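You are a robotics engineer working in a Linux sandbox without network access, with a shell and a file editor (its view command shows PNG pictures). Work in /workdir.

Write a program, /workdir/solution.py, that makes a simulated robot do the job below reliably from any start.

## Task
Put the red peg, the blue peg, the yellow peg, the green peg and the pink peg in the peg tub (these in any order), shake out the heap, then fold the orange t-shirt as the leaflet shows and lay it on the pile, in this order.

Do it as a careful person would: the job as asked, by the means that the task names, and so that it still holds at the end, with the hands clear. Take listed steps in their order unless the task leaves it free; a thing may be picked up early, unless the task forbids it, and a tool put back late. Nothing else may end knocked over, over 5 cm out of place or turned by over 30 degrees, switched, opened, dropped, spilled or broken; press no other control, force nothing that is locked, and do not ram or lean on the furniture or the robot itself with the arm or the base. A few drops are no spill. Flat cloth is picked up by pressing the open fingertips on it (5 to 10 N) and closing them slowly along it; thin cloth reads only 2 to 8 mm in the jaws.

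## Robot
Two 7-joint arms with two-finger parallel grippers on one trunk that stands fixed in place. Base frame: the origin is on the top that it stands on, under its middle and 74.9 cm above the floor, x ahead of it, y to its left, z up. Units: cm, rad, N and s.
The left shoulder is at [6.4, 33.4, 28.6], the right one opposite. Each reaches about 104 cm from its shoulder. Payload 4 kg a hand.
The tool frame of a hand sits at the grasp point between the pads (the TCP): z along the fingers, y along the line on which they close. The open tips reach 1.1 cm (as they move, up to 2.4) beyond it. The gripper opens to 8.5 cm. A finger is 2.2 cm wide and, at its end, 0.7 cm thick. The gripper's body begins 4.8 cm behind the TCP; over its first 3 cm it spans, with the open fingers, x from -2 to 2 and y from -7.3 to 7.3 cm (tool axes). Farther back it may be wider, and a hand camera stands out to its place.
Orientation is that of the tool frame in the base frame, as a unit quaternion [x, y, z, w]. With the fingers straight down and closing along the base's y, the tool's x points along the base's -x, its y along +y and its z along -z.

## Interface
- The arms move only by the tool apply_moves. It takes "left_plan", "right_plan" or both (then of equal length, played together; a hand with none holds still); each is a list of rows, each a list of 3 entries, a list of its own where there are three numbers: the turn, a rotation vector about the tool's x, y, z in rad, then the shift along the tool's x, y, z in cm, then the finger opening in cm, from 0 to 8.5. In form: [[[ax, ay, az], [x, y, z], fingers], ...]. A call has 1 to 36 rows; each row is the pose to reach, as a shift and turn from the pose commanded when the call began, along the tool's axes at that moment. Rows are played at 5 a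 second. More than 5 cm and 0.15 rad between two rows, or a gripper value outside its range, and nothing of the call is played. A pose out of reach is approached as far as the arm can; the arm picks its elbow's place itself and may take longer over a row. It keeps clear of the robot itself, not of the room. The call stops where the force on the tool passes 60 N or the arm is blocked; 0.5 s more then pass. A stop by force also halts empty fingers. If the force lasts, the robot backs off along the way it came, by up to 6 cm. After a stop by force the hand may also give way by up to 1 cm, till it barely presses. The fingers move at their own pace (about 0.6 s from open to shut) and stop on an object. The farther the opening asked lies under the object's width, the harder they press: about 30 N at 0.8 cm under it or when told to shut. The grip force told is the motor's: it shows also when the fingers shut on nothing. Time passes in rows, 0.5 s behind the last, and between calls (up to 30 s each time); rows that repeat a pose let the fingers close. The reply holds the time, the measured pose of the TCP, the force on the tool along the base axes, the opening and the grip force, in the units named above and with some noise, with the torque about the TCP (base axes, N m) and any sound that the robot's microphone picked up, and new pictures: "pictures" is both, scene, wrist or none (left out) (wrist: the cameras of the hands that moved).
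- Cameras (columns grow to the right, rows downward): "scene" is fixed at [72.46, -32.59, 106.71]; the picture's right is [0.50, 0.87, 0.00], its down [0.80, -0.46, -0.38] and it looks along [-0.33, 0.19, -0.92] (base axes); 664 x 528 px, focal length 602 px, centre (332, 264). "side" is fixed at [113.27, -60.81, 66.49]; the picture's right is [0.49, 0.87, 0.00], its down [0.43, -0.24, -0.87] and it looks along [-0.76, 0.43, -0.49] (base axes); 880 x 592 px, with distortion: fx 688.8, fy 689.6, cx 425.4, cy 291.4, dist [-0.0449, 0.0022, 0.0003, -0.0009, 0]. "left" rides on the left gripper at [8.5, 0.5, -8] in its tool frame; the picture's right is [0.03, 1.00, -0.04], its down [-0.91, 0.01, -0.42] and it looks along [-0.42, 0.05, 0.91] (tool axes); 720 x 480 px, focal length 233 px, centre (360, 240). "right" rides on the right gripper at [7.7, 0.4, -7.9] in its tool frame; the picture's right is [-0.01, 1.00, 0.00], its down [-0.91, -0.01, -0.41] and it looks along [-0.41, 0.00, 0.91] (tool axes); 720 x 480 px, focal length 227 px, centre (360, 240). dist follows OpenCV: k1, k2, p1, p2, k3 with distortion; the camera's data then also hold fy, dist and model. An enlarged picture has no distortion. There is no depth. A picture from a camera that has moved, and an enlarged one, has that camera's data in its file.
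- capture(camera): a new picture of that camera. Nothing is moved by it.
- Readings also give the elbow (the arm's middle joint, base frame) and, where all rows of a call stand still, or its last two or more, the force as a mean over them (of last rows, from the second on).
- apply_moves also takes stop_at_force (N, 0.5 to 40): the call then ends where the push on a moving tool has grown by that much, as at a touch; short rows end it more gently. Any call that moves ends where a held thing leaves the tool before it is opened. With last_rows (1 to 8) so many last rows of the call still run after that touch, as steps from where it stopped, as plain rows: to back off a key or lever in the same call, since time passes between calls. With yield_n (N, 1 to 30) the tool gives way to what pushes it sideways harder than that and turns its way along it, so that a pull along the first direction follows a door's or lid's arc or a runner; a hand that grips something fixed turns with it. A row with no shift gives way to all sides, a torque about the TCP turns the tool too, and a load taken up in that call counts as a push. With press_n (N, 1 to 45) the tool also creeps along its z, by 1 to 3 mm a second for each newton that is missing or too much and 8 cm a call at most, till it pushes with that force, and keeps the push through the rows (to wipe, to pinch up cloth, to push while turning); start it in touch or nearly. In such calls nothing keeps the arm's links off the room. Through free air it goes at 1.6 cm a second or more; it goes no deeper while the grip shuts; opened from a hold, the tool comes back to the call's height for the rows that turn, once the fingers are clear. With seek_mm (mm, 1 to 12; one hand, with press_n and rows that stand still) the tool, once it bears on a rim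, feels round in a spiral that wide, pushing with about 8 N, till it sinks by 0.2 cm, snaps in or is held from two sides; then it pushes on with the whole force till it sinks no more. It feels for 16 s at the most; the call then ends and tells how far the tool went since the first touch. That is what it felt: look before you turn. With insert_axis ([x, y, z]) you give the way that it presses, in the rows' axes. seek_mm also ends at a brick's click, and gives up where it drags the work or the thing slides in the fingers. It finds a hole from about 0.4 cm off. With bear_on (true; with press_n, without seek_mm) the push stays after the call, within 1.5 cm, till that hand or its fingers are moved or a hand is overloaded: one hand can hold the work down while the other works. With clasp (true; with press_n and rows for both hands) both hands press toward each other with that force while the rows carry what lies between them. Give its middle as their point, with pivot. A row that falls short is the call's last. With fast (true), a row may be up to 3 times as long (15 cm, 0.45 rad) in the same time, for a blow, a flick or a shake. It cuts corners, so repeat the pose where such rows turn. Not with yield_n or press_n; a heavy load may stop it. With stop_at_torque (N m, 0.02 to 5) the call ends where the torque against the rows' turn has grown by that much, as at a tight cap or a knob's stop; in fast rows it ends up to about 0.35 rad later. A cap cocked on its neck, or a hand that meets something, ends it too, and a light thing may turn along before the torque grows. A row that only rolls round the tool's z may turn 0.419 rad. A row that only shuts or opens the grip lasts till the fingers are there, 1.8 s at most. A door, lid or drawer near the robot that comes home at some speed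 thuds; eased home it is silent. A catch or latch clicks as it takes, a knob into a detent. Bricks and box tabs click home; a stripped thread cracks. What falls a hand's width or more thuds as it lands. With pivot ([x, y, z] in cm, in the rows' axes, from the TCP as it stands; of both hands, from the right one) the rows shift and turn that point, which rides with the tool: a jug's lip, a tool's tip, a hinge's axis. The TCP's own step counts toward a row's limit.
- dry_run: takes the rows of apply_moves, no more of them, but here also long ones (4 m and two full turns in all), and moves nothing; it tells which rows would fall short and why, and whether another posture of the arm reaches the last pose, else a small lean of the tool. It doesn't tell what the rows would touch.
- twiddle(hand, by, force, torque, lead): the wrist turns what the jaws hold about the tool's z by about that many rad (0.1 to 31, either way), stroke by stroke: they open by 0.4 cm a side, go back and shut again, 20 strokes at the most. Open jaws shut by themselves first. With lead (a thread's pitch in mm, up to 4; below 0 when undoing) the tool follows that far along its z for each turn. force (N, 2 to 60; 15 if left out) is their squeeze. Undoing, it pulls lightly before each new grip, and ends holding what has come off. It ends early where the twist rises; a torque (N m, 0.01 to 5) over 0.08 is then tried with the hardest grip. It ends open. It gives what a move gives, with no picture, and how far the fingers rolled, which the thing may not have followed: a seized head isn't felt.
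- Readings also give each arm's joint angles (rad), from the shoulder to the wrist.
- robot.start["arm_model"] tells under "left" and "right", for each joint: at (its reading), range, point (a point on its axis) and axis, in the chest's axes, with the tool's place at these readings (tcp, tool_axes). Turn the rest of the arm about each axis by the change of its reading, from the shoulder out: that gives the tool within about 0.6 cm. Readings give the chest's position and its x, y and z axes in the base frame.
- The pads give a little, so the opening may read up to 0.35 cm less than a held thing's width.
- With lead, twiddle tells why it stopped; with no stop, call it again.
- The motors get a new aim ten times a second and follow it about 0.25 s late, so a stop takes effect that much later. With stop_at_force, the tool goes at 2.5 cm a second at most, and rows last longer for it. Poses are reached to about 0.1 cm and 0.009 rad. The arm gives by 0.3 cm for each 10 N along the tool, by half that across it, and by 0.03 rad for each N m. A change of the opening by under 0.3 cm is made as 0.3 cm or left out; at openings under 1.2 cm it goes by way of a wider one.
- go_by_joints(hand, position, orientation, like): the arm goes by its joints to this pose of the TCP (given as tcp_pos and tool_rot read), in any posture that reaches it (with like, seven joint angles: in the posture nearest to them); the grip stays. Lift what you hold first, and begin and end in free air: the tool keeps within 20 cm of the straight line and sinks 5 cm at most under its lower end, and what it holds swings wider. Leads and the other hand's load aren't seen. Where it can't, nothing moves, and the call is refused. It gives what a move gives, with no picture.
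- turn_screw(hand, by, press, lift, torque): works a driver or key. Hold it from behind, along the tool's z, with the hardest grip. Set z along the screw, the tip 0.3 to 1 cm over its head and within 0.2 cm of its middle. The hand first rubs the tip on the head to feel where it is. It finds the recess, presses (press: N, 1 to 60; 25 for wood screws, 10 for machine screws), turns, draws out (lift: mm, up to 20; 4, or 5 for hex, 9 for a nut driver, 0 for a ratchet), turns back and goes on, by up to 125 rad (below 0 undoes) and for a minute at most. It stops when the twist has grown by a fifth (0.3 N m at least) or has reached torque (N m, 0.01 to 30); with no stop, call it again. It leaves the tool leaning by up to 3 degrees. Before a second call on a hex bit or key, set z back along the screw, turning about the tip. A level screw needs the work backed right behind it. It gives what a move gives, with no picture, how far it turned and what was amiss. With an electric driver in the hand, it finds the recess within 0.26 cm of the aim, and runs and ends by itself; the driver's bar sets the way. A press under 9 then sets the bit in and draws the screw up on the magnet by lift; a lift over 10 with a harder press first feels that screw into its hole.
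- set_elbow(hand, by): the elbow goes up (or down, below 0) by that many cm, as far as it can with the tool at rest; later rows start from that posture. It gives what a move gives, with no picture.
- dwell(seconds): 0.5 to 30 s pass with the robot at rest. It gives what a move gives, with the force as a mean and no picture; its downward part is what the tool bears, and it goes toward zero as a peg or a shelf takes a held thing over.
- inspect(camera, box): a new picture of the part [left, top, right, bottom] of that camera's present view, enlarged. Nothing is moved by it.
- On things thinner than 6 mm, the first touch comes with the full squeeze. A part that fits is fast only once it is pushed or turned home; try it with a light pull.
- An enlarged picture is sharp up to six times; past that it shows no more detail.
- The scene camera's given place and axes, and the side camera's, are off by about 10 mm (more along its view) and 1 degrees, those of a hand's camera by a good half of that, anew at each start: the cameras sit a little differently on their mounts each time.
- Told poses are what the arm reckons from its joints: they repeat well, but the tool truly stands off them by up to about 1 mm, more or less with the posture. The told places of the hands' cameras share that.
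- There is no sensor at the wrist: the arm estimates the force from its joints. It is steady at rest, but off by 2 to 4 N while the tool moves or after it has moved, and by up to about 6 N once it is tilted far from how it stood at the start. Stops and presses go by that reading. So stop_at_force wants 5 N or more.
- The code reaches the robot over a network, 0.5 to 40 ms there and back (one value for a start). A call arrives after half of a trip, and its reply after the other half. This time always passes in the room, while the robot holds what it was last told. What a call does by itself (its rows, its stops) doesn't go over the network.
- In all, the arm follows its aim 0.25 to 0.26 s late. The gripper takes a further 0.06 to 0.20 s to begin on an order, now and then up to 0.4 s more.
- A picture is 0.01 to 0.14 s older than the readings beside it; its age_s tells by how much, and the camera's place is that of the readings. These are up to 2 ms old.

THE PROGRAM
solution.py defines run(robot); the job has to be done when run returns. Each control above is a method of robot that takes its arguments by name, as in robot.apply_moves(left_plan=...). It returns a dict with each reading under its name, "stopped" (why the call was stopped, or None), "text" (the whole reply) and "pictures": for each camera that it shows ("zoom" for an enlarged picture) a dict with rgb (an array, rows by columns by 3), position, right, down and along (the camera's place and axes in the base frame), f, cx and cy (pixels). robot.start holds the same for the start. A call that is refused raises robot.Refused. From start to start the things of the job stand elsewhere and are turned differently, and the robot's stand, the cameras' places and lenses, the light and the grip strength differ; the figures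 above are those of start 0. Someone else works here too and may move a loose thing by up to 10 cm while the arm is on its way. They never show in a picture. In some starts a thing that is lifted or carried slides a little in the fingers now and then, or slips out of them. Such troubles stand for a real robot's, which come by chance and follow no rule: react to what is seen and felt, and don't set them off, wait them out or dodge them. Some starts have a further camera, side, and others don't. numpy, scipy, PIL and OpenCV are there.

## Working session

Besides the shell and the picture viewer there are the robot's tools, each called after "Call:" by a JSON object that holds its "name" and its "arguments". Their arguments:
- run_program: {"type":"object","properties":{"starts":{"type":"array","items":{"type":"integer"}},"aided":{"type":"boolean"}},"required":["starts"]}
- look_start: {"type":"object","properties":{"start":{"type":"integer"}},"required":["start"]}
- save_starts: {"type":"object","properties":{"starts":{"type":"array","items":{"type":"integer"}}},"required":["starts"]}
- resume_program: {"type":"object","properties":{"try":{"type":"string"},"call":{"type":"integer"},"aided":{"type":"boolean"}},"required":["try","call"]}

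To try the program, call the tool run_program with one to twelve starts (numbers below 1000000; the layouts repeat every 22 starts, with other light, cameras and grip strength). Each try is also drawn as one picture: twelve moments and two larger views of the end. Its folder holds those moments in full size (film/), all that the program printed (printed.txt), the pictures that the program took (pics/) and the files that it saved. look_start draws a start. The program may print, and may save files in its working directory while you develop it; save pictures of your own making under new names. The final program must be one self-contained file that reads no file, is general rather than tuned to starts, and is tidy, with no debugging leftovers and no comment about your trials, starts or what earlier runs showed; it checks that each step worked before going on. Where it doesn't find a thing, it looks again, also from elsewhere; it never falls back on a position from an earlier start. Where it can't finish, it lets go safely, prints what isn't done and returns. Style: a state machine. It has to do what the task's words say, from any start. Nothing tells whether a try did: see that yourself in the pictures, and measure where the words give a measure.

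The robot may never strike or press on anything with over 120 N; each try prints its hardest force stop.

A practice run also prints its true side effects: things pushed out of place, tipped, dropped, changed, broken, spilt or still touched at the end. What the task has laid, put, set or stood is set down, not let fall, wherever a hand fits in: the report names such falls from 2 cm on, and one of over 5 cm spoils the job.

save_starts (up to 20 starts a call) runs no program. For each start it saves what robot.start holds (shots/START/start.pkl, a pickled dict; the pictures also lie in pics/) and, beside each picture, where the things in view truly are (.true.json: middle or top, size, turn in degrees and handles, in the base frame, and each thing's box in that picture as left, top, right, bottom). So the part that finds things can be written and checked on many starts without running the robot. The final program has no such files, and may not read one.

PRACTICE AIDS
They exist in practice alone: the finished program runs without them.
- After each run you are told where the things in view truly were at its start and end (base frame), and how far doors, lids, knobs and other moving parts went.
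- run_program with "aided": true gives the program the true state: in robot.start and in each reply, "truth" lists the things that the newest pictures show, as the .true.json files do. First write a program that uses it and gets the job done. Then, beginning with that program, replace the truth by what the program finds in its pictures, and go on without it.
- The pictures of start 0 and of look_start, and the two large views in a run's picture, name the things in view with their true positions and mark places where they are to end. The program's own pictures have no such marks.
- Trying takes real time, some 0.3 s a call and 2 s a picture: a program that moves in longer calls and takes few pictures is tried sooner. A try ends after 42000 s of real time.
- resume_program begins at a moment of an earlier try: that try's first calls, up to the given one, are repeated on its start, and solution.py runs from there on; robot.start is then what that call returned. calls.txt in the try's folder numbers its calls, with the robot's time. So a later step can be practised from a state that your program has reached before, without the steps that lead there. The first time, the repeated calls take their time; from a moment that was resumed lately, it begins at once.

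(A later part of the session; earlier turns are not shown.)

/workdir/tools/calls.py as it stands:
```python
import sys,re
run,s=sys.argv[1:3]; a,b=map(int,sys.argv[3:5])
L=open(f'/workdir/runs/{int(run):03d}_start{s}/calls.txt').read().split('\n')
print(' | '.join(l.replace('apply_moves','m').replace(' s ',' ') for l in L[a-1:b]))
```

View /workdir/runs/049_start170/film.png

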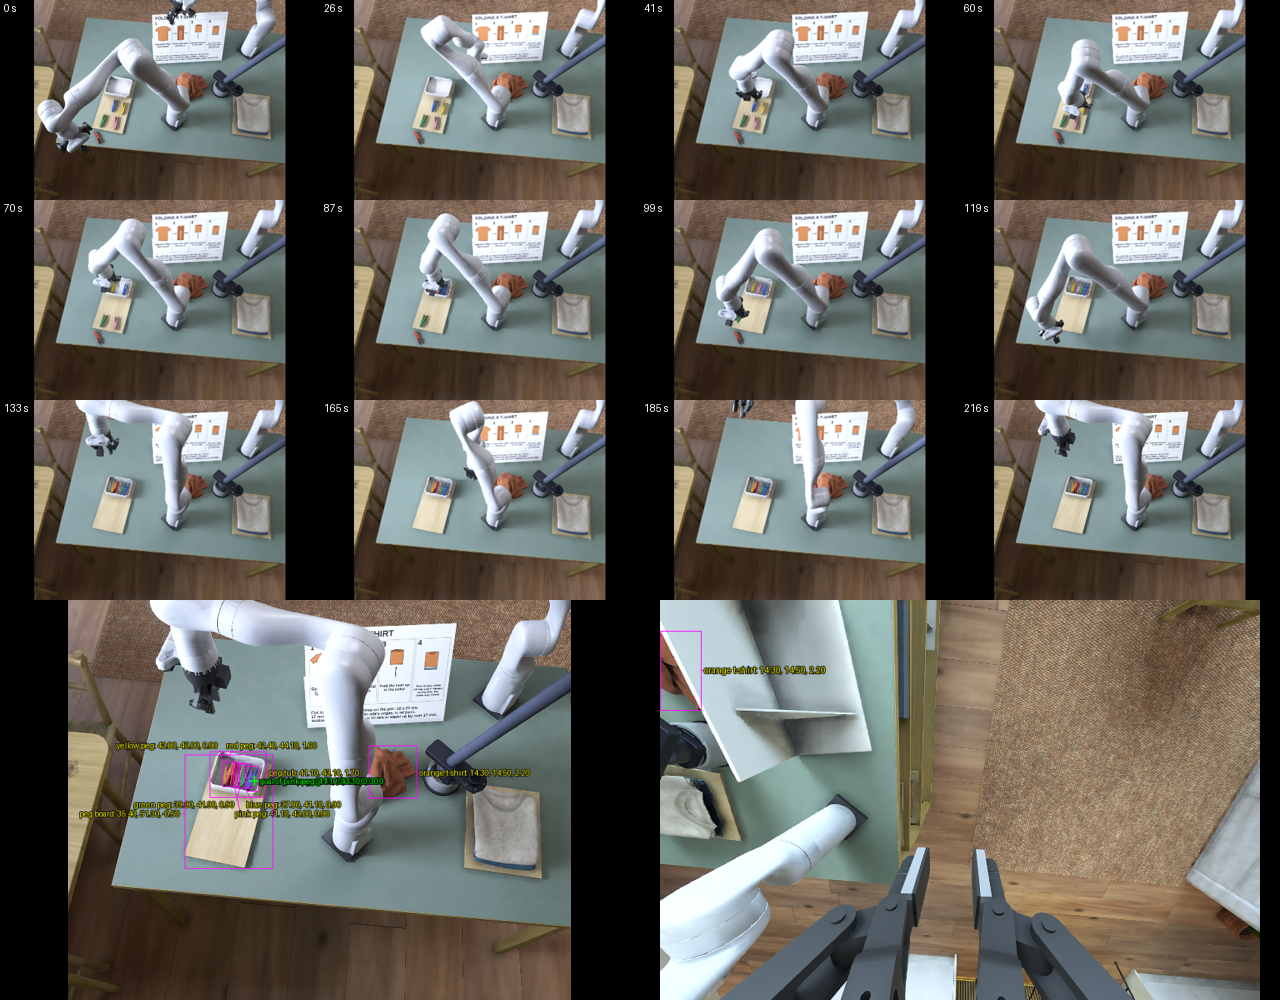

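Call:
{"name": "run_program", "arguments": {"starts": [180,181,182,183,184,185,186,187,188,189,190,191]}}

```text
start 180: the program ran to its end; ended at 467 s after 245 calls; force stops 0; side effects: none; picture: runs/050_start180/film.png
truly, at the start (base frame, cm): red peg middle [17.7, -20.1, 1.2], turned 91.0 degrees; peg tub inside top [23.7, -8.9, 1.0], turned -3.0 degrees; blue peg middle [23.1, -20.1, 1.2], turned 85.0 degrees; yellow peg middle [28.5, -21.0, 1.2], turned 88.0 degrees; green peg middle [10.7, -18.5, 0.3], turned 103.0 degrees; pink peg middle [27.5, -34.4, 1.2], turned -128.0 degrees; orange t-shirt middle [63.2, -1.9, 2.9], its own corners (two of the hem, then the upper outer ends) [[63.6, -9.8, -0.2], [62.9, -2.6, -0.2], [73.1, 2.9, -0.2], [55.5, -7.3, -0.2]], the middle of its top edge [65.6, 6.4, 0.2], 21% lying open; folding leaflet middle [65.9, 23.3, 12.9], turned 3.0 degrees; peg tub middle [23.7, -8.9, 2.4], turned -3.0 degrees
truly, at the end (base frame, cm): red peg middle [27.2, -9.0, 1.6], turned 88.0 degrees; peg tub inside top [23.7, -8.9, 1.0], turned -3.0 degrees; blue peg middle [20.3, -8.6, 1.6], turned 88.0 degrees; yellow peg middle [25.2, -9.0, 2.1], turned 87.0 degrees; green peg middle [23.5, -8.8, 1.6], turned 89.0 degrees; pink peg middle [21.9, -8.9, 1.6], turned -92.0 degrees; orange t-shirt middle [91.1, -25.3, 6.1], its own corners (two of the hem, then the upper outer ends) [[90.0, -15.8, 5.1], [99.4, -19.8, 5.4], [98.6, -23.5, 7.2], [85.8, -20.0, 5.9]], the middle of its top edge [96.5, -15.2, 4.9], 28% lying open; folding leaflet middle [65.9, 23.3, 12.9], turned 3.0 degrees

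start 181: the program ran to its end; ended at 582 s after 307 calls; force stops 0; side effects: wa blue was dropped, not set down; blue peg was let fall 6 cm into its place; picture: runs/050_start181/film.png
truly, at the start (base frame, cm): red peg middle [22.6, -22.3, 1.4], turned 100.0 degrees; peg tub inside top [26.7, -10.3, 1.2], turned 6.0 degrees; blue peg middle [15.4, -22.2, 0.5], turned 114.0 degrees; yellow peg middle [33.4, -21.4, 1.4], turned 97.0 degrees; green peg middle [20.4, -36.3, 1.2], turned -26.0 degrees; pink peg middle [32.4, -30.8, 1.4], turned 103.0 degrees; orange t-shirt middle [56.9, 0.5, 3.0], its own corners (two of the hem, then the upper outer ends) [[58.6, -7.3, 0.0], [56.6, -0.3, 0.0], [65.8, 6.9, 0.0], [50.1, -6.2, 0.0]], the middle of its top edge [57.7, 9.1, 0.4], 21% lying open; peg tub middle [26.7, -10.3, 2.6], turned 6.0 degrees; peg board middle [27.8, -20.2, 0.3], turned 6.0 degrees
truly, at the end (base frame, cm): red peg middle [23.2, -10.9, 1.8], turned 96.0 degrees; peg tub inside top [26.7, -10.3, 1.2], turned 6.0 degrees; blue peg middle [26.7, -10.0, 1.8], turned 86.0 degrees; yellow peg middle [30.2, -10.2, 1.8], turned 94.0 degrees; green peg middle [24.6, -9.9, 1.9], turned 93.0 degrees; pink peg middle [28.2, -10.4, 2.4], turned 91.0 degrees; orange t-shirt middle [91.8, -10.4, 6.2], its own corners (two of the hem, then the upper outer ends) [[87.7, -2.1, 5.5], [97.8, -4.0, 6.1], [96.3, -4.2, 7.1], [91.2, -7.8, 5.5]], the middle of its top edge [94.8, 1.1, 5.1], 30% lying open; folding leaflet middle [61.1, 25.6, 13.1], turned 1.0 degrees
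stow_peg: what was held left the fingers
fold_hem: a move fell short
Not done: put the pegs in the tub

start 182: the program ran to its end; ended at 624 s after 316 calls; force stops 0; side effects: none; picture: runs/050_start182/film.png
truly, at the start (base frame, cm): red peg middle [18.6, -22.6, 1.5], turned 96.0 degrees; peg tub inside top [23.5, -10.9, 1.3], turned 2.0 degrees; blue peg middle [29.8, -37.3, 1.4], turned 75.0 degrees; yellow peg middle [29.4, -22.5, 1.5], turned 93.0 degrees; green peg middle [14.8, -38.2, 1.2], turned -119.0 degrees; pink peg middle [11.4, -14.6, 0.6], turned 75.0 degrees; orange t-shirt middle [59.3, -3.8, 3.1], its own corners (two of the hem, then the upper outer ends) [[63.1, -10.8, 0.1], [59.3, -4.5, 0.1], [66.2, 4.9, 0.1], [54.7, -12.0, 0.1]], the middle of its top edge [57.9, 4.8, 0.5], 21% lying open; peg tub middle [23.5, -10.9, 2.7], turned 2.0 degrees; folding leaflet middle [65.6, 23.1, 13.2], turned 6.0 degrees
truly, at the end (base frame, cm): red peg middle [22.7, -10.9, 1.9], turned 93.0 degrees; peg tub inside top [22.8, -10.8, 1.3], turned 1.0 degrees; blue peg middle [20.7, -11.0, 2.3], turned 89.0 degrees; yellow peg middle [26.2, -10.9, 1.9], turned 90.0 degrees; green peg middle [24.4, -10.6, 1.9], turned -89.0 degrees; pink peg middle [18.9, -10.8, 1.9], turned 91.0 degrees; orange t-shirt middle [84.2, -24.5, 6.3], its own corners (two of the hem, then the upper outer ends) [[84.9, -17.9, 5.6], [92.6, -19.5, 5.9], [87.6, -23.8, 6.5], [78.4, -18.3, 6.6]], the middle of its top edge [86.9, -12.4, 5.2], 30% lying open; folding leaflet middle [65.6, 23.1, 13.2], turned 6.0 degrees

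start 183: the program ran to its end; ended at 586 s after 306 calls; force stops 0; side effects: none; picture: runs/050_start183/film.png
truly, at the start (base frame, cm): red peg middle [26.6, -38.3, 1.4], turned -149.0 degrees; peg tub inside top [26.9, -13.6, 1.2], turned 0.0 degrees; blue peg middle [26.9, -24.8, 1.4], turned 88.0 degrees; yellow peg middle [33.2, -39.1, 1.4], turned -34.0 degrees; green peg middle [16.3, -39.7, 0.7], turned -42.0 degrees; pink peg middle [13.8, -21.7, 0.5], turned 66.0 degrees; orange t-shirt middle [59.7, -5.2, 3.1], its own corners (two of the hem, then the upper outer ends) [[61.4, -12.9, 0.0], [59.4, -5.9, 0.0], [68.6, 1.3, 0.0], [53.0, -11.9, 0.0]], the middle of its top edge [60.5, 3.5, 0.4], 20% lying open; folding leaflet middle [62.5, 20.6, 13.2], turned 3.0 degrees; peg tub middle [26.9, -13.6, 2.6], turned 0.0 degrees
truly, at the end (base frame, cm): red peg middle [26.7, -13.6, 1.8], turned -87.0 degrees; peg tub inside top [26.9, -13.6, 1.2], turned 0.0 degrees; blue peg middle [30.4, -13.8, 1.8], turned 90.0 degrees; yellow peg middle [25.0, -13.9, 1.8], turned -91.0 degrees; green peg middle [28.1, -13.5, 2.0], turned -86.0 degrees; pink peg middle [23.1, -13.7, 1.8], turned -94.0 degrees; orange t-shirt middle [89.6, -20.3, 6.3], its own corners (two of the hem, then the upper outer ends) [[81.2, -13.9, 5.3], [92.2, -8.9, 5.4], [93.9, -14.8, 6.6], [84.7, -17.6, 6.0]], the middle of its top edge [85.2, -10.2, 5.1], 28% lying open; folding leaflet middle [62.5, 20.6, 13.2], turned 3.0 degrees

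start 184: the program ran to its end; ended at 736 s after 399 calls; force stops 0; side effects: none; picture: runs/050_start184/film.png
truly, at the start (base frame, cm): red peg middle [23.0, -15.8, 1.5], turned 100.0 degrees; peg tub inside top [27.1, -3.7, 1.3], turned 6.0 degrees; blue peg middle [16.7, -19.8, 0.6], turned -81.0 degrees; yellow peg middle [33.8, -14.9, 1.5], turned 97.0 degrees; green peg middle [32.3, -28.1, 1.5], turned 32.0 degrees; pink peg middle [17.2, -29.5, 0.6], turned -76.0 degrees; orange t-shirt middle [64.5, 9.2, 3.1], its own corners (two of the hem, then the upper outer ends) [[66.7, 1.6, 0.1], [64.3, 8.5, 0.1], [73.1, 16.2, 0.1], [58.2, 2.2, 0.1]], the middle of its top edge [64.9, 17.9, 0.5], 21% lying open; peg board middle [28.2, -13.7, 0.4], turned 6.0 degrees; peg tub middle [27.1, -3.7, 2.7], turned 6.0 degrees; folding leaflet middle [51.0, 32.4, 13.2], turned 0.0 degrees
truly, at the end (base frame, cm): red peg middle [23.7, -4.1, 1.9], turned 97.0 degrees; peg tub inside top [27.1, -3.8, 1.3], turned 6.0 degrees; blue peg middle [27.0, -4.3, 1.9], turned -87.0 degrees; yellow peg middle [30.5, -3.5, 1.9], turned 95.0 degrees; green peg middle [25.4, -3.8, 1.9], turned 93.0 degrees; pink peg middle [28.8, -3.9, 1.9], turned -84.0 degrees; orange t-shirt middle [91.5, -8.4, 6.5], its own corners (two of the hem, then the upper outer ends) [[81.7, -5.5, 5.3], [91.8, 0.1, 5.3], [90.9, -0.2, 5.1], [86.7, -10.1, 6.8]], the middle of its top edge [85.2, 1.3, 5.2], 28% lying open; folding leaflet middle [51.0, 32.4, 13.2], turned 0.0 degrees

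start 185: the program ran to its end; ended at 563 s after 322 calls; force stops 0; side effects: none; picture: runs/050_start185/film.png
truly, at the start (base frame, cm): red peg middle [18.4, -21.3, 0.9], turned 95.0 degrees; peg tub inside top [23.5, -9.7, 0.7], turned 1.0 degrees; blue peg middle [23.8, -20.9, 0.9], turned 89.0 degrees; yellow peg middle [8.2, -12.1, 0.0], turned -116.0 degrees; green peg middle [9.9, -23.0, 0.0], turned 136.0 degrees; pink peg middle [27.4, -30.6, 0.9], turned 98.0 degrees; orange t-shirt middle [54.4, 3.8, 2.6], its own corners (two of the hem, then the upper outer ends) [[56.3, -3.9, -0.4], [54.1, 3.1, -0.4], [63.2, 10.5, -0.5], [47.8, -3.0, -0.5]], the middle of its top edge [55.1, 12.5, -0.1], 20% lying open; folding leaflet middle [47.9, 28.4, 12.7], turned 2.0 degrees; peg board middle [23.8, -19.7, -0.1], turned 1.0 degrees; peg tub middle [23.5, -9.7, 2.1], turned 1.0 degrees
truly, at the end (base frame, cm): red peg middle [27.0, -9.7, 1.3], turned 92.0 degrees; peg tub inside top [23.5, -9.8, 0.7], turned 1.0 degrees; blue peg middle [19.9, -9.9, 1.3], turned 94.0 degrees; yellow peg middle [23.4, -10.1, 1.3], turned -91.0 degrees; green peg middle [25.2, -9.8, 1.3], turned 94.0 degrees; pink peg middle [21.8, -9.9, 1.3], turned 89.0 degrees; orange t-shirt middle [88.8, -8.8, 5.7], its own corners (two of the hem, then the upper outer ends) [[80.7, -5.4, 4.7], [87.5, 0.9, 4.6], [91.3, 0.0, 6.5], [86.0, -6.3, 5.6]], the middle of its top edge [80.7, -0.5, 4.7], 29% lying open; folding leaflet middle [47.9, 28.4, 12.7], turned 2.0 degrees
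stow_peg: what was held left the fingers

start 186: the program ran to its end; ended at 520 s after 293 calls; force stops 0; side effects: none; picture: runs/050_start186/film.png
truly, at the start (base frame, cm): red peg middle [20.1, -18.7, 1.4], turned 104.0 degrees; peg tub inside top [23.5, -6.4, 1.2], turned 10.0 degrees; blue peg middle [10.1, -9.7, 0.5], turned -104.0 degrees; yellow peg middle [30.8, -17.1, 1.4], turned 101.0 degrees; green peg middle [21.6, -33.1, 1.4], turned 119.0 degrees; pink peg middle [29.7, -31.3, 1.4], turned 44.0 degrees; orange t-shirt middle [57.7, 4.0, 3.1], its own corners (two of the hem, then the upper outer ends) [[61.0, -3.2, 0.0], [57.6, 3.3, 0.0], [65.2, 12.1, 0.0], [52.5, -3.8, 0.0]], the middle of its top edge [56.9, 12.7, 0.4], 20% lying open; folding leaflet middle [43.8, 28.2, 13.2], turned 5.0 degrees; folded cream t-shirt middle [83.3, -11.1, 3.9], turned -16.0 degrees; peg tub middle [23.5, -6.4, 2.6], turned 10.0 degrees; folded blue t-shirt middle [83.7, -11.7, 1.8], turned -18.0 degrees; peg board middle [25.2, -16.3, 0.4], turned 10.0 degrees; pile board middle [83.8, -11.4, 0.4], turned -17.0 degrees
truly, at the end (base frame, cm): red peg middle [19.9, -7.0, 1.8], turned 100.0 degrees; peg tub inside top [23.5, -6.4, 1.2], turned 10.0 degrees; blue peg middle [23.4, -6.4, 1.8], turned -80.0 degrees; yellow peg middle [27.0, -5.9, 1.8], turned 99.0 degrees; green peg middle [25.0, -6.0, 1.8], turned 100.0 degrees; pink peg middle [21.8, -6.6, 1.8], turned 98.0 degrees; orange t-shirt middle [83.6, -13.1, 6.4], its own corners (two of the hem, then the upper outer ends) [[82.1, -3.9, 5.1], [88.4, -6.9, 5.7], [87.7, -12.9, 7.1], [79.4, -9.2, 6.7]], the middle of its top edge [85.6, -1.4, 5.1], 28% lying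 open; folding leaflet middle [43.8, 28.2, 13.2], turned 5.0 degrees
straighten: what was held left the fingers
straighten: what was held left the fingers

start 187: the program ran to its end; ended at 495 s after 256 calls; force stops 0; side effects: none; picture: runs/050_start187/film.png
truly, at the start (base frame, cm): red peg middle [13.2, -18.8, 0.5], turned 103.0 degrees; peg tub inside top [24.8, -9.1, 1.2], turned 3.0 degrees; blue peg middle [25.3, -20.3, 1.4], turned 91.0 degrees; yellow peg middle [30.7, -20.6, 1.4], turned 94.0 degrees; green peg middle [22.1, -30.4, 1.4], turned 87.0 degrees; pink peg middle [30.3, -33.7, 1.4], turned -150.0 degrees; orange t-shirt middle [61.8, 0.4, 3.0], its own corners (two of the hem, then the upper outer ends) [[62.8, -7.5, 0.0], [61.5, -0.3, 0.0], [71.3, 6.0, 0.0], [54.5, -5.7, 0.0]], the middle of its top edge [63.5, 8.9, 0.4], 21% lying open; folding leaflet middle [58.7, 27.9, 13.1], turned -3.0 degrees; peg tub middle [24.8, -9.1, 2.6], turned 3.0 degrees
truly, at the end (base frame, cm): red peg middle [24.7, -8.7, 1.8], turned 92.0 degrees; peg tub inside top [24.8, -9.1, 1.2], turned 3.0 degrees; blue peg middle [21.2, -9.5, 1.8], turned 97.0 degrees; yellow peg middle [28.1, -9.0, 1.8], turned 93.0 degrees; green peg middle [22.9, -9.3, 1.8], turned 93.0 degrees; pink peg middle [26.4, -9.0, 1.8], turned -86.0 degrees; orange t-shirt middle [91.0, -18.4, 6.4], its own corners (two of the hem, then the upper outer ends) [[82.9, -11.8, 5.9], [93.3, -7.9, 6.0], [95.6, -9.2, 7.5], [82.1, -18.3, 6.9]], the middle of its top edge [84.6, -9.8, 5.7], 29% lying open; folding leaflet middle [58.7, 27.9, 13.1], turned -3.0 degrees

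start 188: the program ran to its end; ended at 490 s after 270 calls; force stops 0; side effects: none; picture: runs/050_start188/film.png
truly, at the start (base frame, cm): red peg middle [22.8, -24.0, 1.3], turned 99.0 degrees; peg tub inside top [27.3, -12.1, 1.1], turned 5.0 degrees; blue peg middle [14.2, -20.4, 0.4], turned -74.0 degrees; yellow peg middle [33.6, -23.4, 1.3], turned 96.0 degrees; green peg middle [16.3, -33.8, 0.4], turned -85.0 degrees; pink peg middle [33.8, -37.1, 1.3], turned 52.0 degrees; orange t-shirt middle [58.2, -2.5, 2.9], its own corners (two of the hem, then the upper outer ends) [[56.5, -10.3, -0.1], [57.7, -3.1, -0.1], [69.1, -0.5, -0.1], [49.3, -5.7, -0.1]], the middle of its top edge [62.7, 4.9, 0.3], 20% lying open; peg tub middle [27.3, -12.1, 2.5], turned 5.0 degrees; folding leaflet middle [56.2, 25.0, 13.0], turned 1.0 degrees; peg board middle [28.1, -22.1, 0.2], turned 5.0 degrees
truly, at the end (base frame, cm): red peg middle [24.0, -12.5, 1.7], turned 96.0 degrees; peg tub inside top [27.3, -12.1, 1.1], turned 5.0 degrees; blue peg middle [27.3, -12.3, 1.7], turned -86.0 degrees; yellow peg middle [30.9, -12.0, 1.7], turned 93.0 degrees; green peg middle [25.3, -12.6, 2.9], turned -82.0 degrees; pink peg middle [29.2, -12.2, 1.7], turned 96.0 degrees; orange t-shirt middle [90.4, -19.2, 6.3], its own corners (two of the hem, then the upper outer ends) [[85.6, -12.4, 5.1], [96.5, -11.6, 5.0], [95.4, -15.8, 6.7], [83.7, -17.1, 7.5]], the middle of its top edge [90.3, -7.7, 5.0], 28% lying open; folding leaflet middle [56.2, 25.0, 13.0], turned 1.0 degrees
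straighten: a move was stopped: stopped in row 11 (left hand): the arm was blocked; the commanded pose is now the measured one
straighten: a move was stopped: stopped in row 11 (left hand): the arm was blocked; the commanded pose is now the measured one

start 189: the program ran to its end; ended at 506 s after 258 calls; force stops 0; side effects: none; picture: runs/050_start189/film.png
truly, at the start (base frame, cm): red peg middle [19.2, -19.5, 1.4], turned 93.0 degrees; peg tub inside top [24.8, -8.1, 1.2], turned -1.0 degrees; blue peg middle [24.6, -19.3, 1.4], turned 87.0 degrees; yellow peg middle [30.0, -20.0, 1.4], turned 90.0 degrees; green peg middle [10.7, -22.5, 0.5], turned -122.0 degrees; pink peg middle [26.4, -32.7, 1.4], turned 157.0 degrees; orange t-shirt middle [53.9, -0.2, 3.1], its own corners (two of the hem, then the upper outer ends) [[55.0, -8.0, 0.0], [53.6, -0.9, 0.0], [63.3, 5.6, 0.0], [46.6, -6.2, 0.0]], the middle of its top edge [55.4, 8.4, 0.4], 21% lying open; folding leaflet middle [51.3, 25.2, 13.2], turned 2.0 degrees; peg tub middle [24.8, -8.1, 2.6], turned -1.0 degrees
truly, at the end (base frame, cm): red peg middle [28.6, -8.3, 1.8], turned 83.0 degrees; peg tub inside top [24.7, -8.1, 1.2], turned -1.0 degrees; blue peg middle [20.8, -7.8, 1.8], turned 83.0 degrees; yellow peg middle [24.7, -8.0, 1.8], turned 89.0 degrees; green peg middle [23.1, -8.1, 1.8], turned -91.0 degrees; pink peg middle [26.5, -8.0, 1.8], turned 87.0 degrees; orange t-shirt middle [98.3, -16.1, 6.4], its own corners (two of the hem, then the upper outer ends) [[94.1, -7.7, 5.8], [102.8, -6.6, 6.1], [104.0, -10.0, 6.7], [91.9, -15.1, 6.7]], the middle of its top edge [95.1, -5.4, 5.1], 26% lying open; folding leaflet middle [51.3, 25.2, 13.2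], turned 2.0 degrees

start 190: the program ran to its end; ended at 599 s after 305 calls; force stops 0; side effects: none; picture: runs/050_start190/film.png
truly, at the start (base frame, cm): red peg middle [28.3, -26.8, 1.0], turned -177.0 degrees; peg tub inside top [16.9, -21.2, 0.8], turned 89.0 degrees; blue peg middle [28.1, -21.4, 1.0], turned 177.0 degrees; yellow peg middle [28.7, -16.0, 1.0], turned -180.0 degrees; green peg middle [40.9, -32.4, 0.6], turned -117.0 degrees; pink peg middle [24.2, -35.0, 0.1], turned -87.0 degrees; orange t-shirt middle [10.0, 15.5, 2.7], its own corners (two of the hem, then the upper outer ends) [[17.8, 16.6, -0.4], [10.7, 15.2, -0.4], [4.3, 25.0, -0.4], [16.1, 8.3, -0.4]], the middle of its top edge [1.5, 17.1, 0.0], 21% lying open
truly, at the end (base frame, cm): red peg middle [17.3, -17.3, 1.4], turned 177.0 degrees; peg tub inside top [16.9, -20.9, 0.8], turned 87.0 degrees; blue peg middle [16.7, -19.1, 1.4], turned 178.0 degrees; yellow peg middle [16.7, -25.1, 1.4], turned -179.0 degrees; green peg middle [17.0, -23.4, 1.6], turned 178.0 degrees; pink peg middle [16.9, -20.8, 1.4], turned -179.0 degrees; orange t-shirt middle [32.0, 41.2, 6.0], its own corners (two of the hem, then the upper outer ends) [[27.4, 33.3, 5.4], [22.6, 38.3, 4.7], [26.9, 37.2, 6.8], [33.0, 32.8, 6.1]], the middle of its top edge [23.3, 35.6, 4.8], 26% lying open; folded cream t-shirt middle [29.9, 40.8, 3.5], turned 122.0 degrees; folded blue t-shirt middle [29.7, 41.9, 1.4], turned 119.0 degrees; pile board middle [29.8, 41.3, 0.0], turned 120.0 degrees

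start 191: the program ran to its end; ended at 427 s after 224 calls; force stops 0; side effects: none; picture: runs/050_start191/film.png
truly, at the start (base frame, cm): red peg middle [19.2, -37.5, 0.1], turned -40.0 degrees; peg tub inside top [28.3, -10.6, 0.8], turned 5.0 degrees; blue peg middle [29.3, -21.8, 1.0], turned 93.0 degrees; yellow peg middle [34.7, -21.9, 1.0], turned 96.0 degrees; green peg middle [17.1, -28.4, 0.1], turned 114.0 degrees; pink peg middle [33.6, -36.8, 0.8], turned -141.0 degrees; orange t-shirt middle [65.0, 1.7, 2.6], its own corners (two of the hem, then the upper outer ends) [[65.5, -6.2, -0.4], [64.7, 1.0, -0.4], [74.8, 6.7, -0.4], [57.4, -3.9, -0.4]], the middle of its top edge [67.2, 10.1, 0.0], 20% lying open; peg tub middle [28.3, -10.6, 2.2], turned 5.0 degrees; peg board middle [29.2, -20.6, -0.1], turned 5.0 degrees; folding leaflet middle [52.4, 27.0, 12.7], turned 11.0 degrees
truly, at the end (base frame, cm): red peg middle [30.1, -10.4, 1.4], turned -82.0 degrees; peg tub inside top [28.3, -10.6, 0.8], turned 5.0 degrees; blue peg middle [24.9, -11.0, 1.4], turned 94.0 degrees; yellow peg middle [31.9, -10.4, 1.4], turned 99.0 degrees; green peg middle [28.3, -10.4, 1.4], turned 102.0 degrees; pink peg middle [26.6, -11.2, 1.4], turned -83.0 degrees; orange t-shirt middle [99.0, -13.1, 5.9], its own corners (two of the hem, then the upper outer ends) [[91.9, -6.4, 4.8], [103.3, -4.2, 5.0], [106.4, -4.4, 6.3], [96.8, -12.8, 5.9]], the middle of its top edge [95.3, -2.3, 4.7], 29% lying open; folding leaflet middle [52.4, 27.0, 12.7], turned 11.0 degrees
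```

```bash
cd /workdir && python3 tools/ends.py 50 && python3 tools/widths.py 50
```

```text
/workdir/view/a.png (640, 1680, 3)
12 boxL boxW w3 w6 w10 w14 w17 w19 l-7.5 l0 l7.5 area
[ 23.   19.8  17.8  17.8  18.4  19.3  19.3  18.5  20.9  21.4  21.4 396.8]
[ 0.8  0.9  0.5  0.7  0.8  0.9  1.1  0.8  0.7  0.8  0.9 20.7]
[ 21.4  18.4  17.1  17.   17.5  18.1  18.   17.   19.9  19.6  19.5 354.4]
[ 24.6  21.8  19.1  19.6  20.3  21.5  21.3  20.   22.4  22.9  23.3 430.8]
```

View /workdir/view/a.png

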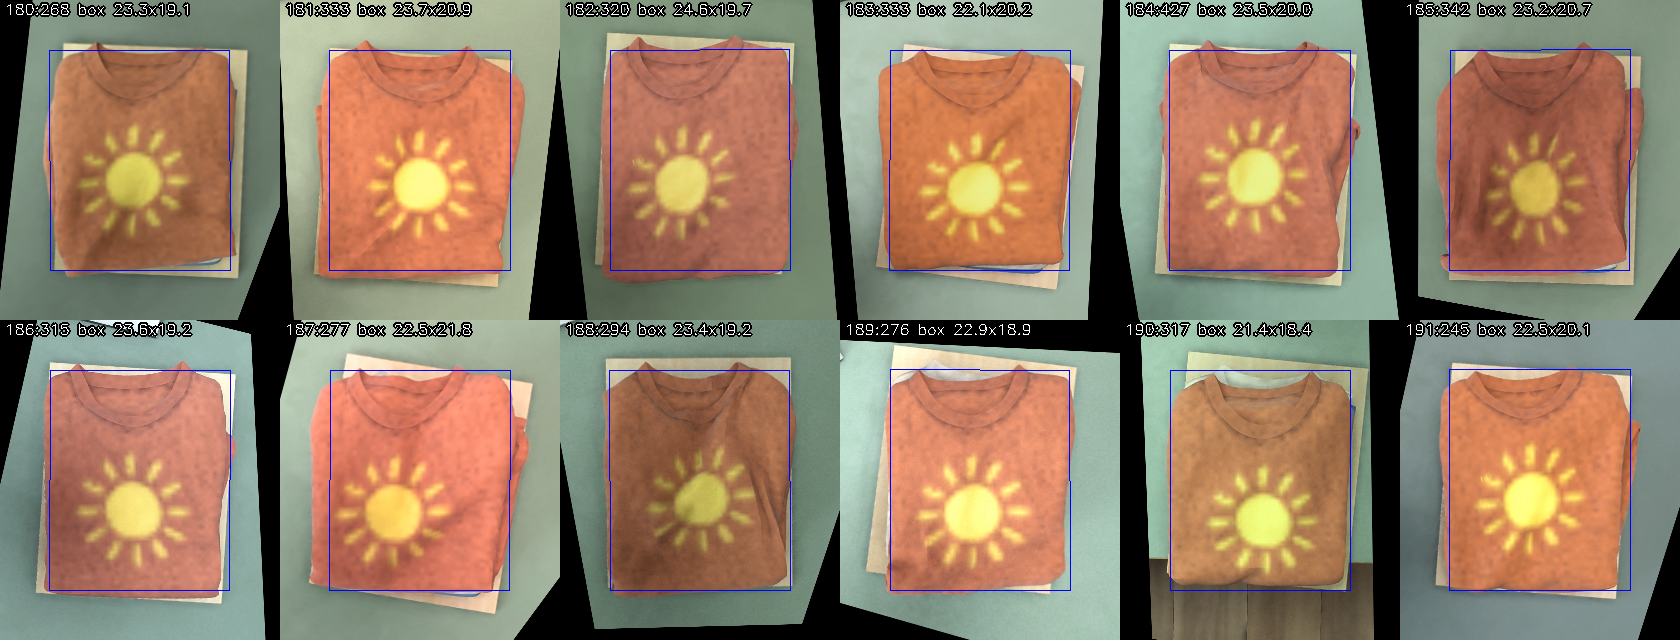

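```bash
cd /workdir && sed -n 140,265p dev/src/50_job.py; sed -n 1,22p dev/src/25_room.py; sed -n 195,285p dev/src/25_room.py
```

```text
        self.eyes.balance(self.views)
        self.eyes.calibrate(self.views)
        return self.touch_table if self.room.survey(self.views) else self.survey

    def touch_table(self):
        """Feel for the table's height at a bare place."""
        arms, room = self.arms, self.room
        bare = room.grid.depth(room.bare & (room.clear > 0))
        places = xyz(room.grid.xy[bare > 5], 0.0)
        costs = {hand: strain(hand, places) + 0.03 * norm(places[:, :2] - room.heap) + 0.3 * over(11.0, bare[bare > 5])
                 for hand in HANDS}
        ways = {hand: Way(places[np.argmin(costs[hand])] + 2.5 * UP, 0.0, 0.0, deg(90), tilt=0.0) for hand in HANDS}
        hand = min(HANDS, key=lambda h: arms.cost({h: [ways[h]]}))
        arms.travel({hand: ways[hand]}, 16.0)
        if not arms.nudge({hand: -5.5 * UP}, pace=(0.25, 0.1), stop_at_force=6):
            raise Trouble("the table was not felt")
        room.table = arms.tip(hand)[2] + 0.13
        arms.nudge({hand: 4 * UP})
        return self.choose_peg

    # ---- pegs

    def choose_peg(self):
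        """See which pegs are still outside the tub and pick the next one."""
        room = self.room
        self.fallback = self.choose_peg
        if not self.again("look for pegs", 5):
            return self.survey if self.again("search for pegs", 1) else self.study_pile
        doubts = self.visits["look for pegs"] - 1
        view = self.look(room.board.corners((36, 30)) + 8 * min(doubts, 1) * along(2.0 * doubts), 38.0 + 4 * doubts, doubts > 0)
        tub = find_tub(view, room)
        room.tub = tub or room.tub
        board = find_board(view, room, room.board)
        room.board = board if board and board.near(room.board, 12.0, deg(45)) else room.board
        room.update()
        self.pegs, all_in = find_pegs(view, room, Grid(room.board, (76, 66), 0.2)), self.stowed >= len(PEG_COLOURS)
        left = [peg for peg in self.pegs if self.tries(peg) < (6 if peg.whole and not all_in else 2)
                and (not all_in or peg.whole and norm(peg.frame.origin - room.board.origin) < 30)]
        if tub and all_in and not left:
            self.done("put the pegs in the tub")
            return self.study_pile
        if not (tub and left):
            return self.choose_peg
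        self.peg = min(left, key=lambda p: self.tries(p) + 1.5 * (not p.whole) + norm(p.frame.origin - tub.origin) / 50)
        self.peg_places.append(self.peg.frame.origin)
        self.visits["look for pegs"] *= not self.peg.whole
        return self.take_peg if self.again("peg", 22) else self.stop

    def tries(self, peg):
        """How often a hand has gone for a peg at that place."""
        return sum(norm(place - peg.frame.origin) < 3 for place in self.peg_places)

    def take_peg(self):
        """Look at the peg from close above till the hand is well placed, and pick it up.

        Gloss can hide its colour from there; then a place at which it has twice shown from farther off will do.
        """
        arms, peg = self.arms, self.peg
        others = [other for other in self.pegs if other is not peg]

        def way(height):
            shift, opening, level = peg_grip(peg, others, self.room)
            return Way(xyz(peg.frame.world((shift, 0)), level + height), opening, peg.frame.angle + math.pi / 2,
                       deg(10), deg(42 if self.tries(self.peg) < 3 else 56), deg(16))

        stowing = self.in_tub(TUB_FLOOR + 0.5)
        hand = min(HANDS, key=lambda h: arms.cost({h: [way(9.0), way(0.5)]}) + arms.cost({h: [stowing]})
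                   + 4 * self.visits.get((peg.colour, h), 0) + 40 * self.eyes.glare[h])
        self.again((peg.colour, hand), 0)
        for _ in range(3):
            arms.travel({hand: way(9.0)}, 14.0, {hand: [way(0.5)]})
            aimed, seen = peg, find_pegs(self.eyes.take(hand), self.room, Grid(peg.frame, (30, 30), 0.1))
            peg = min(seen, key=lambda p: norm(p.frame.origin - aimed.frame.origin), default=None)
            if not peg or norm(peg.frame.origin - aimed.frame.origin) > (12 if peg.colour == aimed.colour else 2.5):
                if not aimed.whole or self.tries(aimed) < 2:
                    return self.choose_peg
                peg = aimed
            off = np.abs(aimed.frame.local(peg.frame.origin))
            if off[1] < 0.8 and off[0] < 0.8 + abs(PEG_LENGTH - peg.length) / 2:
                peg = peg if peg.length > PEG_LENGTH - 0.8 else aimed
                break
        arms.go({hand: [way(3.0)]}, {hand: [way(0.5)]})
        touched = arms.go({hand: [way(0.5)]}, pace=GENTLE, stop_at_force=8)
        arms.nudge({hand: (0.3 if touched else -0.1) * UP}, grip=0.6)
        if not 0.8 < arms.opening(hand) < 2.6:
            arms.nudge({hand: [0.3 * UP, 0.3 * UP, 8 * UP]}, grip=4.0)
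            return self.choose_peg
        pose = arms.pose(hand)
        self.peg_in_hand = (peg.frame.origin - pose[:2]) @ along(pose[3]), pose[4:6] @ along(pose[3])
        arms.go({hand: [replace(way(8.0), grip=0.6)]})
        return self.stow_peg

    def in_tub(self, height, offset=0.0, pitch=0.0):
        """The way of a hand that holds a peg over the next free slot of the tub."""
        room, slot = self.room, TUB_SLOTS[min(self.stowed, 4)][0]
        return Way(xyz(room.tub.world((slot, 0)) - offset, room.table + height), 0.6, room.tub.angle,
                   pitch=pitch, tilt=0.0, cant=deg(16))

    def stow_peg(self):
        """Lower the peg, as level as it lay, into the next free slot of the tub."""
        arms, room = self.arms, self.room
        hand = min(HANDS, key=arms.grip.get)
        layer, (ahead, pitch) = TUB_SLOTS[min(self.stowed, 4)][1], self.peg_in_hand
        kept = float(np.clip(pitch, -deg(28), deg(28)))
        way = partial(self.in_tub, pitch=kept)
        for _ in range(3):
            arms.travel({hand: way(12.0)}, 9.0, {hand: [way(TUB_FLOOR + 1)]})
            tub = find_tub(self.eyes.take(hand), room)
            if not (tub and 1.5 < norm(tub.origin - room.tub.origin) < 12):
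                break
            room.tub = tub
            room.update()
        if arms.opening(hand) < 0.8:
            raise Trouble("the peg left the fingers")
        offset = ahead * along(arms.pose(hand)[3])
        lowest = way(TUB_FLOOR + 0.5 + max(layer, PEG_LENGTH / 2 * math.sin(abs(pitch - kept))), offset)
        arms.go({hand: [way(TUB_TOP + 1.5, offset)]}, {hand: [lowest]})
        arms.go({hand: [lowest]}, pace=(0.4, 0.1), stop_at_force=7)
        arms.nudge({hand: 0.1 * UP}, grip=2.7)
        arms.go({hand: [replace(way(8.0, offset), grip=2.7)]})
        self.stowed += 1
        self.visits["look for pegs"] = 0
        return self.choose_peg

# ---------------------------------------------------------------- the things on the table

LEAFLET, LEAFLET_TOP, LEAFLET_RIDGE = (42.0, 19.3), 26.5, 3.7
PILE_BOARD, PILE, PILE_TOP, FULL_PILE_TOP = (26.0, 21.0), (22.9, 18.9), 5.1, 9.5
PEG_BOARD, BOARD_TOP = (32.0, 17.0), 0.9
TUB, TUB_FLOOR, TUB_TOP = (14.0, 11.0), 1.3, 4.5
PEG_LENGTH, PEG_TOP = 7.4, 1.2
# Each peg's hue, and by how much its colour stands out at the least.
PEG_COLOURS = {"red": (-3, 0.3), "pink": (27, 0.17), "blue": (130, 0.33), "green": (-148, 0.3), "yellow": (-84, 0.16)}
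POSTS = ((0.0, 0.0), (6.0, 33.0), (6.0, -33.0))


def fit_rectangle(grid, inside, outside, size, angles):
    """The frame in which a rectangle best covers `inside` and is ringed by `outside`, and how well."""
    cells = np.rint(np.asarray(size)[::-1] / grid.cell / 2 - 0.5).astype(int) * 2 + 1
    wider = cells + 2 * round(2.0 / grid.cell)
    maps = np.dstack([inside, outside]).astype(np.float32)
    fits = []
    for angle in angles:
        turn = cv2.getRotationMatrix2D(tuple(grid.middle[::-1]), -math.degrees(angle - grid.frame.angle), 1)
        turned = cv2.warpAffine(maps, turn, grid.shape[::-1])
        core, whole = (cv2.boxFilter(turned, -1, tuple(map(int, n)), normalize=False, borderType=cv2.BORDER_CONSTANT)
    grid = Grid(room.tub, (46, 46), 0.2)
    tones = view.sample(xyz(grid.xy, room.table + TUB_TOP))
    wood = ~is_table(tones) & is_lit(tones) & grid.box(room.board, PEG_BOARD) & ~grid.box(room.tub, TUB)
    if grid.area(wood) < 20:
        return None
    steel = is_pale(tones) & is_lit(tones) & (tones[..., 1] > np.percentile(tones[wood, 1], 30) + 0.11)
    steel = ndimage.binary_fill_holes(grid.closed(grid.opened(steel, 0.25), 0.8))
    unsure = ~steel & (~is_lit(tones) | (hue_and_strength(tones)[1] > 0.45))
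    frame = room.tub
    for turns in (np.arange(-90, 90, 6), np.arange(-4, 5)):
        frame, score = fit_rectangle(grid, steel + 0.6 * unsure, ~steel, TUB, frame.angle + np.radians(turns))
    return frame if score > 0.8 else None


def find_board(view, room, frame):
    """The peg board's frame, which is about the given one; None if it does not show."""
    for cell, size, turns in ((0.5, (76, 76), np.arange(-90, 90, 5)), (0.2, (44, 30), np.arange(-4, 4.1, 0.5))):
        grid = Grid(frame, size, cell)
        tones = view.sample(xyz(grid.xy, room.table + BOARD_TOP))
        wood = grid.closed(grid.opened((tones[..., 0] > 0.06) & (tones[..., 2] > -0.45), 0.5), 1.0)
        wood |= ndimage.binary_fill_holes(wood) & ~is_table(tones)
        wood &= ~grid.box(room.leaflet, LEAFLET) & ~grid.box(room.pile, PILE_BOARD)
        sure = wood * np.where(room.grid.at(room.top, grid.xy), 1 - 0.15 * is_pale(tones), 0.55)
        frame, score = fit_rectangle(grid, sure, sure < 1, PEG_BOARD, frame.angle + np.radians(turns))
    return frame if score > 0.75 else None


@dataclass
class Peg:
    colour: str
    frame: Frame
    foot: float
    length: float

    @property
    def whole(self):
        return abs(self.length - PEG_LENGTH) < 1


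def find_pegs(view, room, grid):
    """The best match outside the tub for each peg: a narrow patch that has more of its colour than what is round it."""
    tones = view.sample(xyz(grid.xy, room.table + 1.3))
    colours = np.nan_to_num(tones[..., :2] - WHITE).astype(np.float32)
    usable = (tones[..., 2] + np.maximum(over(tones[..., 0]), tones[..., 1]) > -0.75) & (room.grid.at(room.inland, grid.xy) > -2)
    usable &= ~grid.box(room.leaflet, LEAFLET) & ~grid.box(room.tub, TUB) & (norm(grid.xy - room.heap) > 14)
    wood = colours[usable & grid.box(room.board, PEG_BOARD)]
    wood = np.median(wood, 0) if len(wood) * grid.cell ** 2 > 40 else np.zeros(2)
    disc = cv2.getStructuringElement(cv2.MORPH_ELLIPSE, (round(1.8 / grid.cell) * 2 + 1,) * 2)
    found = []
    for colour, (hue, least) in PEG_COLOURS.items():
        rise = cv2.morphologyEx(over(colours @ along(deg(hue)), over(wood @ along(deg(hue)))), cv2.MORPH_TOPHAT, disc)
        rise *= usable & (unit(colours) @ along(deg(hue)) > 0.7)
        for patch in grid.blobs(grid.closed(rise > 0.6 * least, 0.4), 2.5):
            peak = np.percentile(rise[patch], 85)
            blob = grid.blobs(grid.closed(patch & (rise > 0.45 * peak), 0.4), 0)[0]
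            frame, size = grid.rectangle(blob)
            tone = np.median(colours[patch & (rise >= peak)], 0)
            off = abs(wrap(angle_of(tone) - deg(hue)))
            on_table = room.grid.at(room.inland, frame.origin) > over(PEG_LENGTH - 1, size[0])
            if on_table and 3.5 < size[0] < 9.8 and 0.8 < size[1] < 3.6 and peak > least and off < deg(30):
                spread = grid.xy[blob] - grid.xy[blob].mean(0)
                frame.angle = float(angle_of(np.linalg.eigh(spread.T @ spread)[1][:, 1]))
                frame.origin = frame.world((0, frame.local(grid.xy[grid.hull(grid.xy[blob])].mean(0))[1]))
                levels = room.surface(frame.world([(-3, 0), (0, 0), (3, 0)]))
                foot = float(max(levels[1], levels[::2].mean()))
                scale = (view.position[2] - foot - 0.6 * PEG_TOP) / (view.position[2] - room.table - 1.3)
                frame.origin = view.position[:2] + (frame.origin - view.position[:2]) * scale
                doubt = abs(size[0] - PEG_LENGTH) + 5 * off + 2 * abs(math.log(norm(tone) / (0.42 if colour == "pink" else 0.75)))
                found.append((doubt, Peg(colour, frame, foot, size[0])))
    pegs = {}
    for _, peg in sorted(found, key=lambda match: match[0]):
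        if peg.colour not in pegs and all((np.abs(p.frame.local(peg.frame.origin)) > (3, 1)).any() for p in pegs.values()):
            pegs[peg.colour] = peg
    return list(pegs.values())


def peg_grip(peg, others, room):
    """Where along a peg to grip it, how wide, and from what level, so that the fingers come down on nothing else."""
    grips = []
    for shift, opening in itertools.product(np.arange(-3.0, 3.1, 0.75), (4.0, 3.0)):
        beside = np.linspace(0.9, opening / 2 + 1.0, 4)
        fingers = peg.frame.world(list(itertools.product(shift + np.array([-1.4, 0, 1.4]), np.r_[beside, -beside])))
        level = max(peg.foot, room.surface(fingers).max())
        things = [(room.tub, TUB)] + [(other.frame, (PEG_LENGTH, 1.9)) for other in others]
        blocked = sum((np.abs(frame.local(fingers)) < np.divide(size, 2)).all(-1).sum() for frame, size in things)
        blocked += 3 * over(10.5, norm(peg.frame.world((shift, 0)) - POSTS).min())
        grips.append((4 * (level - peg.foot) + 0.5 * abs(shift) + 0.6 * (opening < 4) + 0.7 * blocked, shift, opening, level))
    return min(grips)[1:]
```

```bash
cd /workdir && python3 tools/calls.py 50 181 10 90 | cut -c1-1500; ls runs/050_start181/pics/*.png | sed 's/.*\///' | tr '\n' ' '; echo; python3 tools/calls.py 50 188 205 255| cut -c1-1500; ls runs/050_start188/pics/*.png | sed 's/.*\///' | tail -18 | tr '\n' ' '; ls runs/050_start188/film
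```

```text
10 23.0 capture | 11 23.0 capture | 12 27.8 m | 13 30.1 set_elbow | 14 32.2 set_elbow | 15 35.5 m | 16 36.2 m | 17 40.3 m | 18 40.3 capture | 19 42.7 m | 20 44.7 set_elbow | 21 44.7 capture | 22 45.9 m | 23 47.4 m | 24 48.6 m | 25 50.2 m | 26 51.6 m | 27 51.6 capture | 28 53.4 m | 29 56.1 m | 30 57.1 m | 31 58.8 m | 32 61.4 m | 33 64.0 set_elbow | 34 64.0 capture | 35 66.8 m | 36 68.5 set_elbow | 37 68.5 capture | 38 69.7 m | 39 71.4 m | 40 72.5 m | 41 73.5 m | 42 75.7 m | 43 75.7 capture | 44 76.8 m | 45 79.6 m | 46 81.2 m | 47 82.2 m | 48 84.4 m | 49 86.3 set_elbow | 50 86.3 capture | 51 89.3 m | 52 91.1 set_elbow | 53 91.1 capture | 54 92.7 m | 55 94.3 m | 56 95.5 m | 57 96.6 m | 58 98.9 m | 59 99.9 set_elbow | 60 100.0 capture | 61 101.2 m | 62 103.2 m | 63 104.1 m | 64 107.6 m | 65 111.2 m | 66 112.6 set_elbow | 67 112.6 capture | 68 115.7 m | 69 115.8 capture | 70 117.2 m | 71 118.7 m | 72 120.6 m | 73 121.5 m | 74 123.5 m | 75 123.5 capture | 76 124.5 m | 77 127.2 m | 78 128.1 m | 79 129.2 m | 80 131.8 m | 81 134.5 set_elbow | 82 134.6 capture | 83 139.2 m | 84 139.2 capture | 85 140.6 m | 86 142.2 m | 87 143.4 m | 88 144.5 m | 89 147.3 m | 90 147.3 capture
000_left.png 000_right.png 000_scene.png 000_side.png 006_left.png 007_right.png 009_left.png 010_right.png 013_left.png 014_right.png 023_left.png 027_left.png 034_left.png 043_left.png 047_left.png 054_left.png 063_left.png 066_left.png 075_left.png 084_left.png 086_left.png 094_left.png 102_left.png 105_right.png 112_right.png 120_left.png 122_right.png 125_left.png 127_right.png 129_left.png 134_left.png 135_right.png 138_left.png 139_right.png 141_left.png 142_right.png 150_right.png 153_left.png 155_right.png 157_left.png 160_right.png 162_right.png 164_right.png 165_zoom.png 178_right.png 179_zoom.png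 190_right.png 191_zoom.png 205_right.png 207_right.png 208_zoom.png 221_right.png 222_zoom.png 236_right.png 237_zoom.png 250_right.png 251_zoom.png 261_right.png 262_zoom.png 272_right.png 273_zoom.png 283_right.png 284_zoom.png 292_right.png 293_zoom.png 303_right.png 304_zoom.png 306_right.png 318_right.png 320_right.png 321_zoom.png 332_right.png 333_zoom.png 335_right.png 349_right.png 
205 374.6 capture | 206 374.6 inspect | 207 380.4 m | 208 383.1 set_elbow | 209 384.6 m | 210 385.9 m | 211 387.4 m | 212 389.7 m | 213 391.2 m | 214 392.5 m | 215 399.8 m | 216 403.6 m | 217 404.8 m | 218 406.8 m | 219 408.5 m | 220 412.7 m | 221 412.7 capture | 222 412.8 inspect | 223 416.9 m | 224 418.1 m | 225 419.0 m | 226 422.4 m | 227 426.1 m | 228 426.1 capture | 229 426.1 inspect | 230 427.6 m | 231 427.6 capture | 232 427.7 inspect | 233 431.8 m | 234 433.7 m | 235 434.6 m | 236 438.0 m | 237 440.9 m | 238 440.9 capture | 239 440.9 inspect | 240 443.0 m | 241 443.0 capture | 242 443.1 inspect | 243 446.9 m | 244 447.9 dwell | 245 449.3 m | 246 450.5 m | 247 452.4 m | 248 453.5 m | 249 454.4 m | 250 455.5 m | 251 459.9 m | 252 459.9 capture | 253 460.0 inspect | 254 461.6 m | 255 461.6 capture
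227_right.png 240_right.png 242_right.png 243_zoom.png 260_right.png 261_zoom.png 268_right.png 269_zoom.png 271_right.png 272_zoom.png 278_right.png 279_zoom.png 281_right.png 282_zoom.png 293_right.png 294_zoom.png 296_right.png 309_right.png 00_0s.png
01_30s.png
02_52s.png
03_75s.png
04_98s.png
05_133s.png
06_161s.png
07_208s.png
08_263s.png
09_324s.png
10_404s.png
11_490s.png
```

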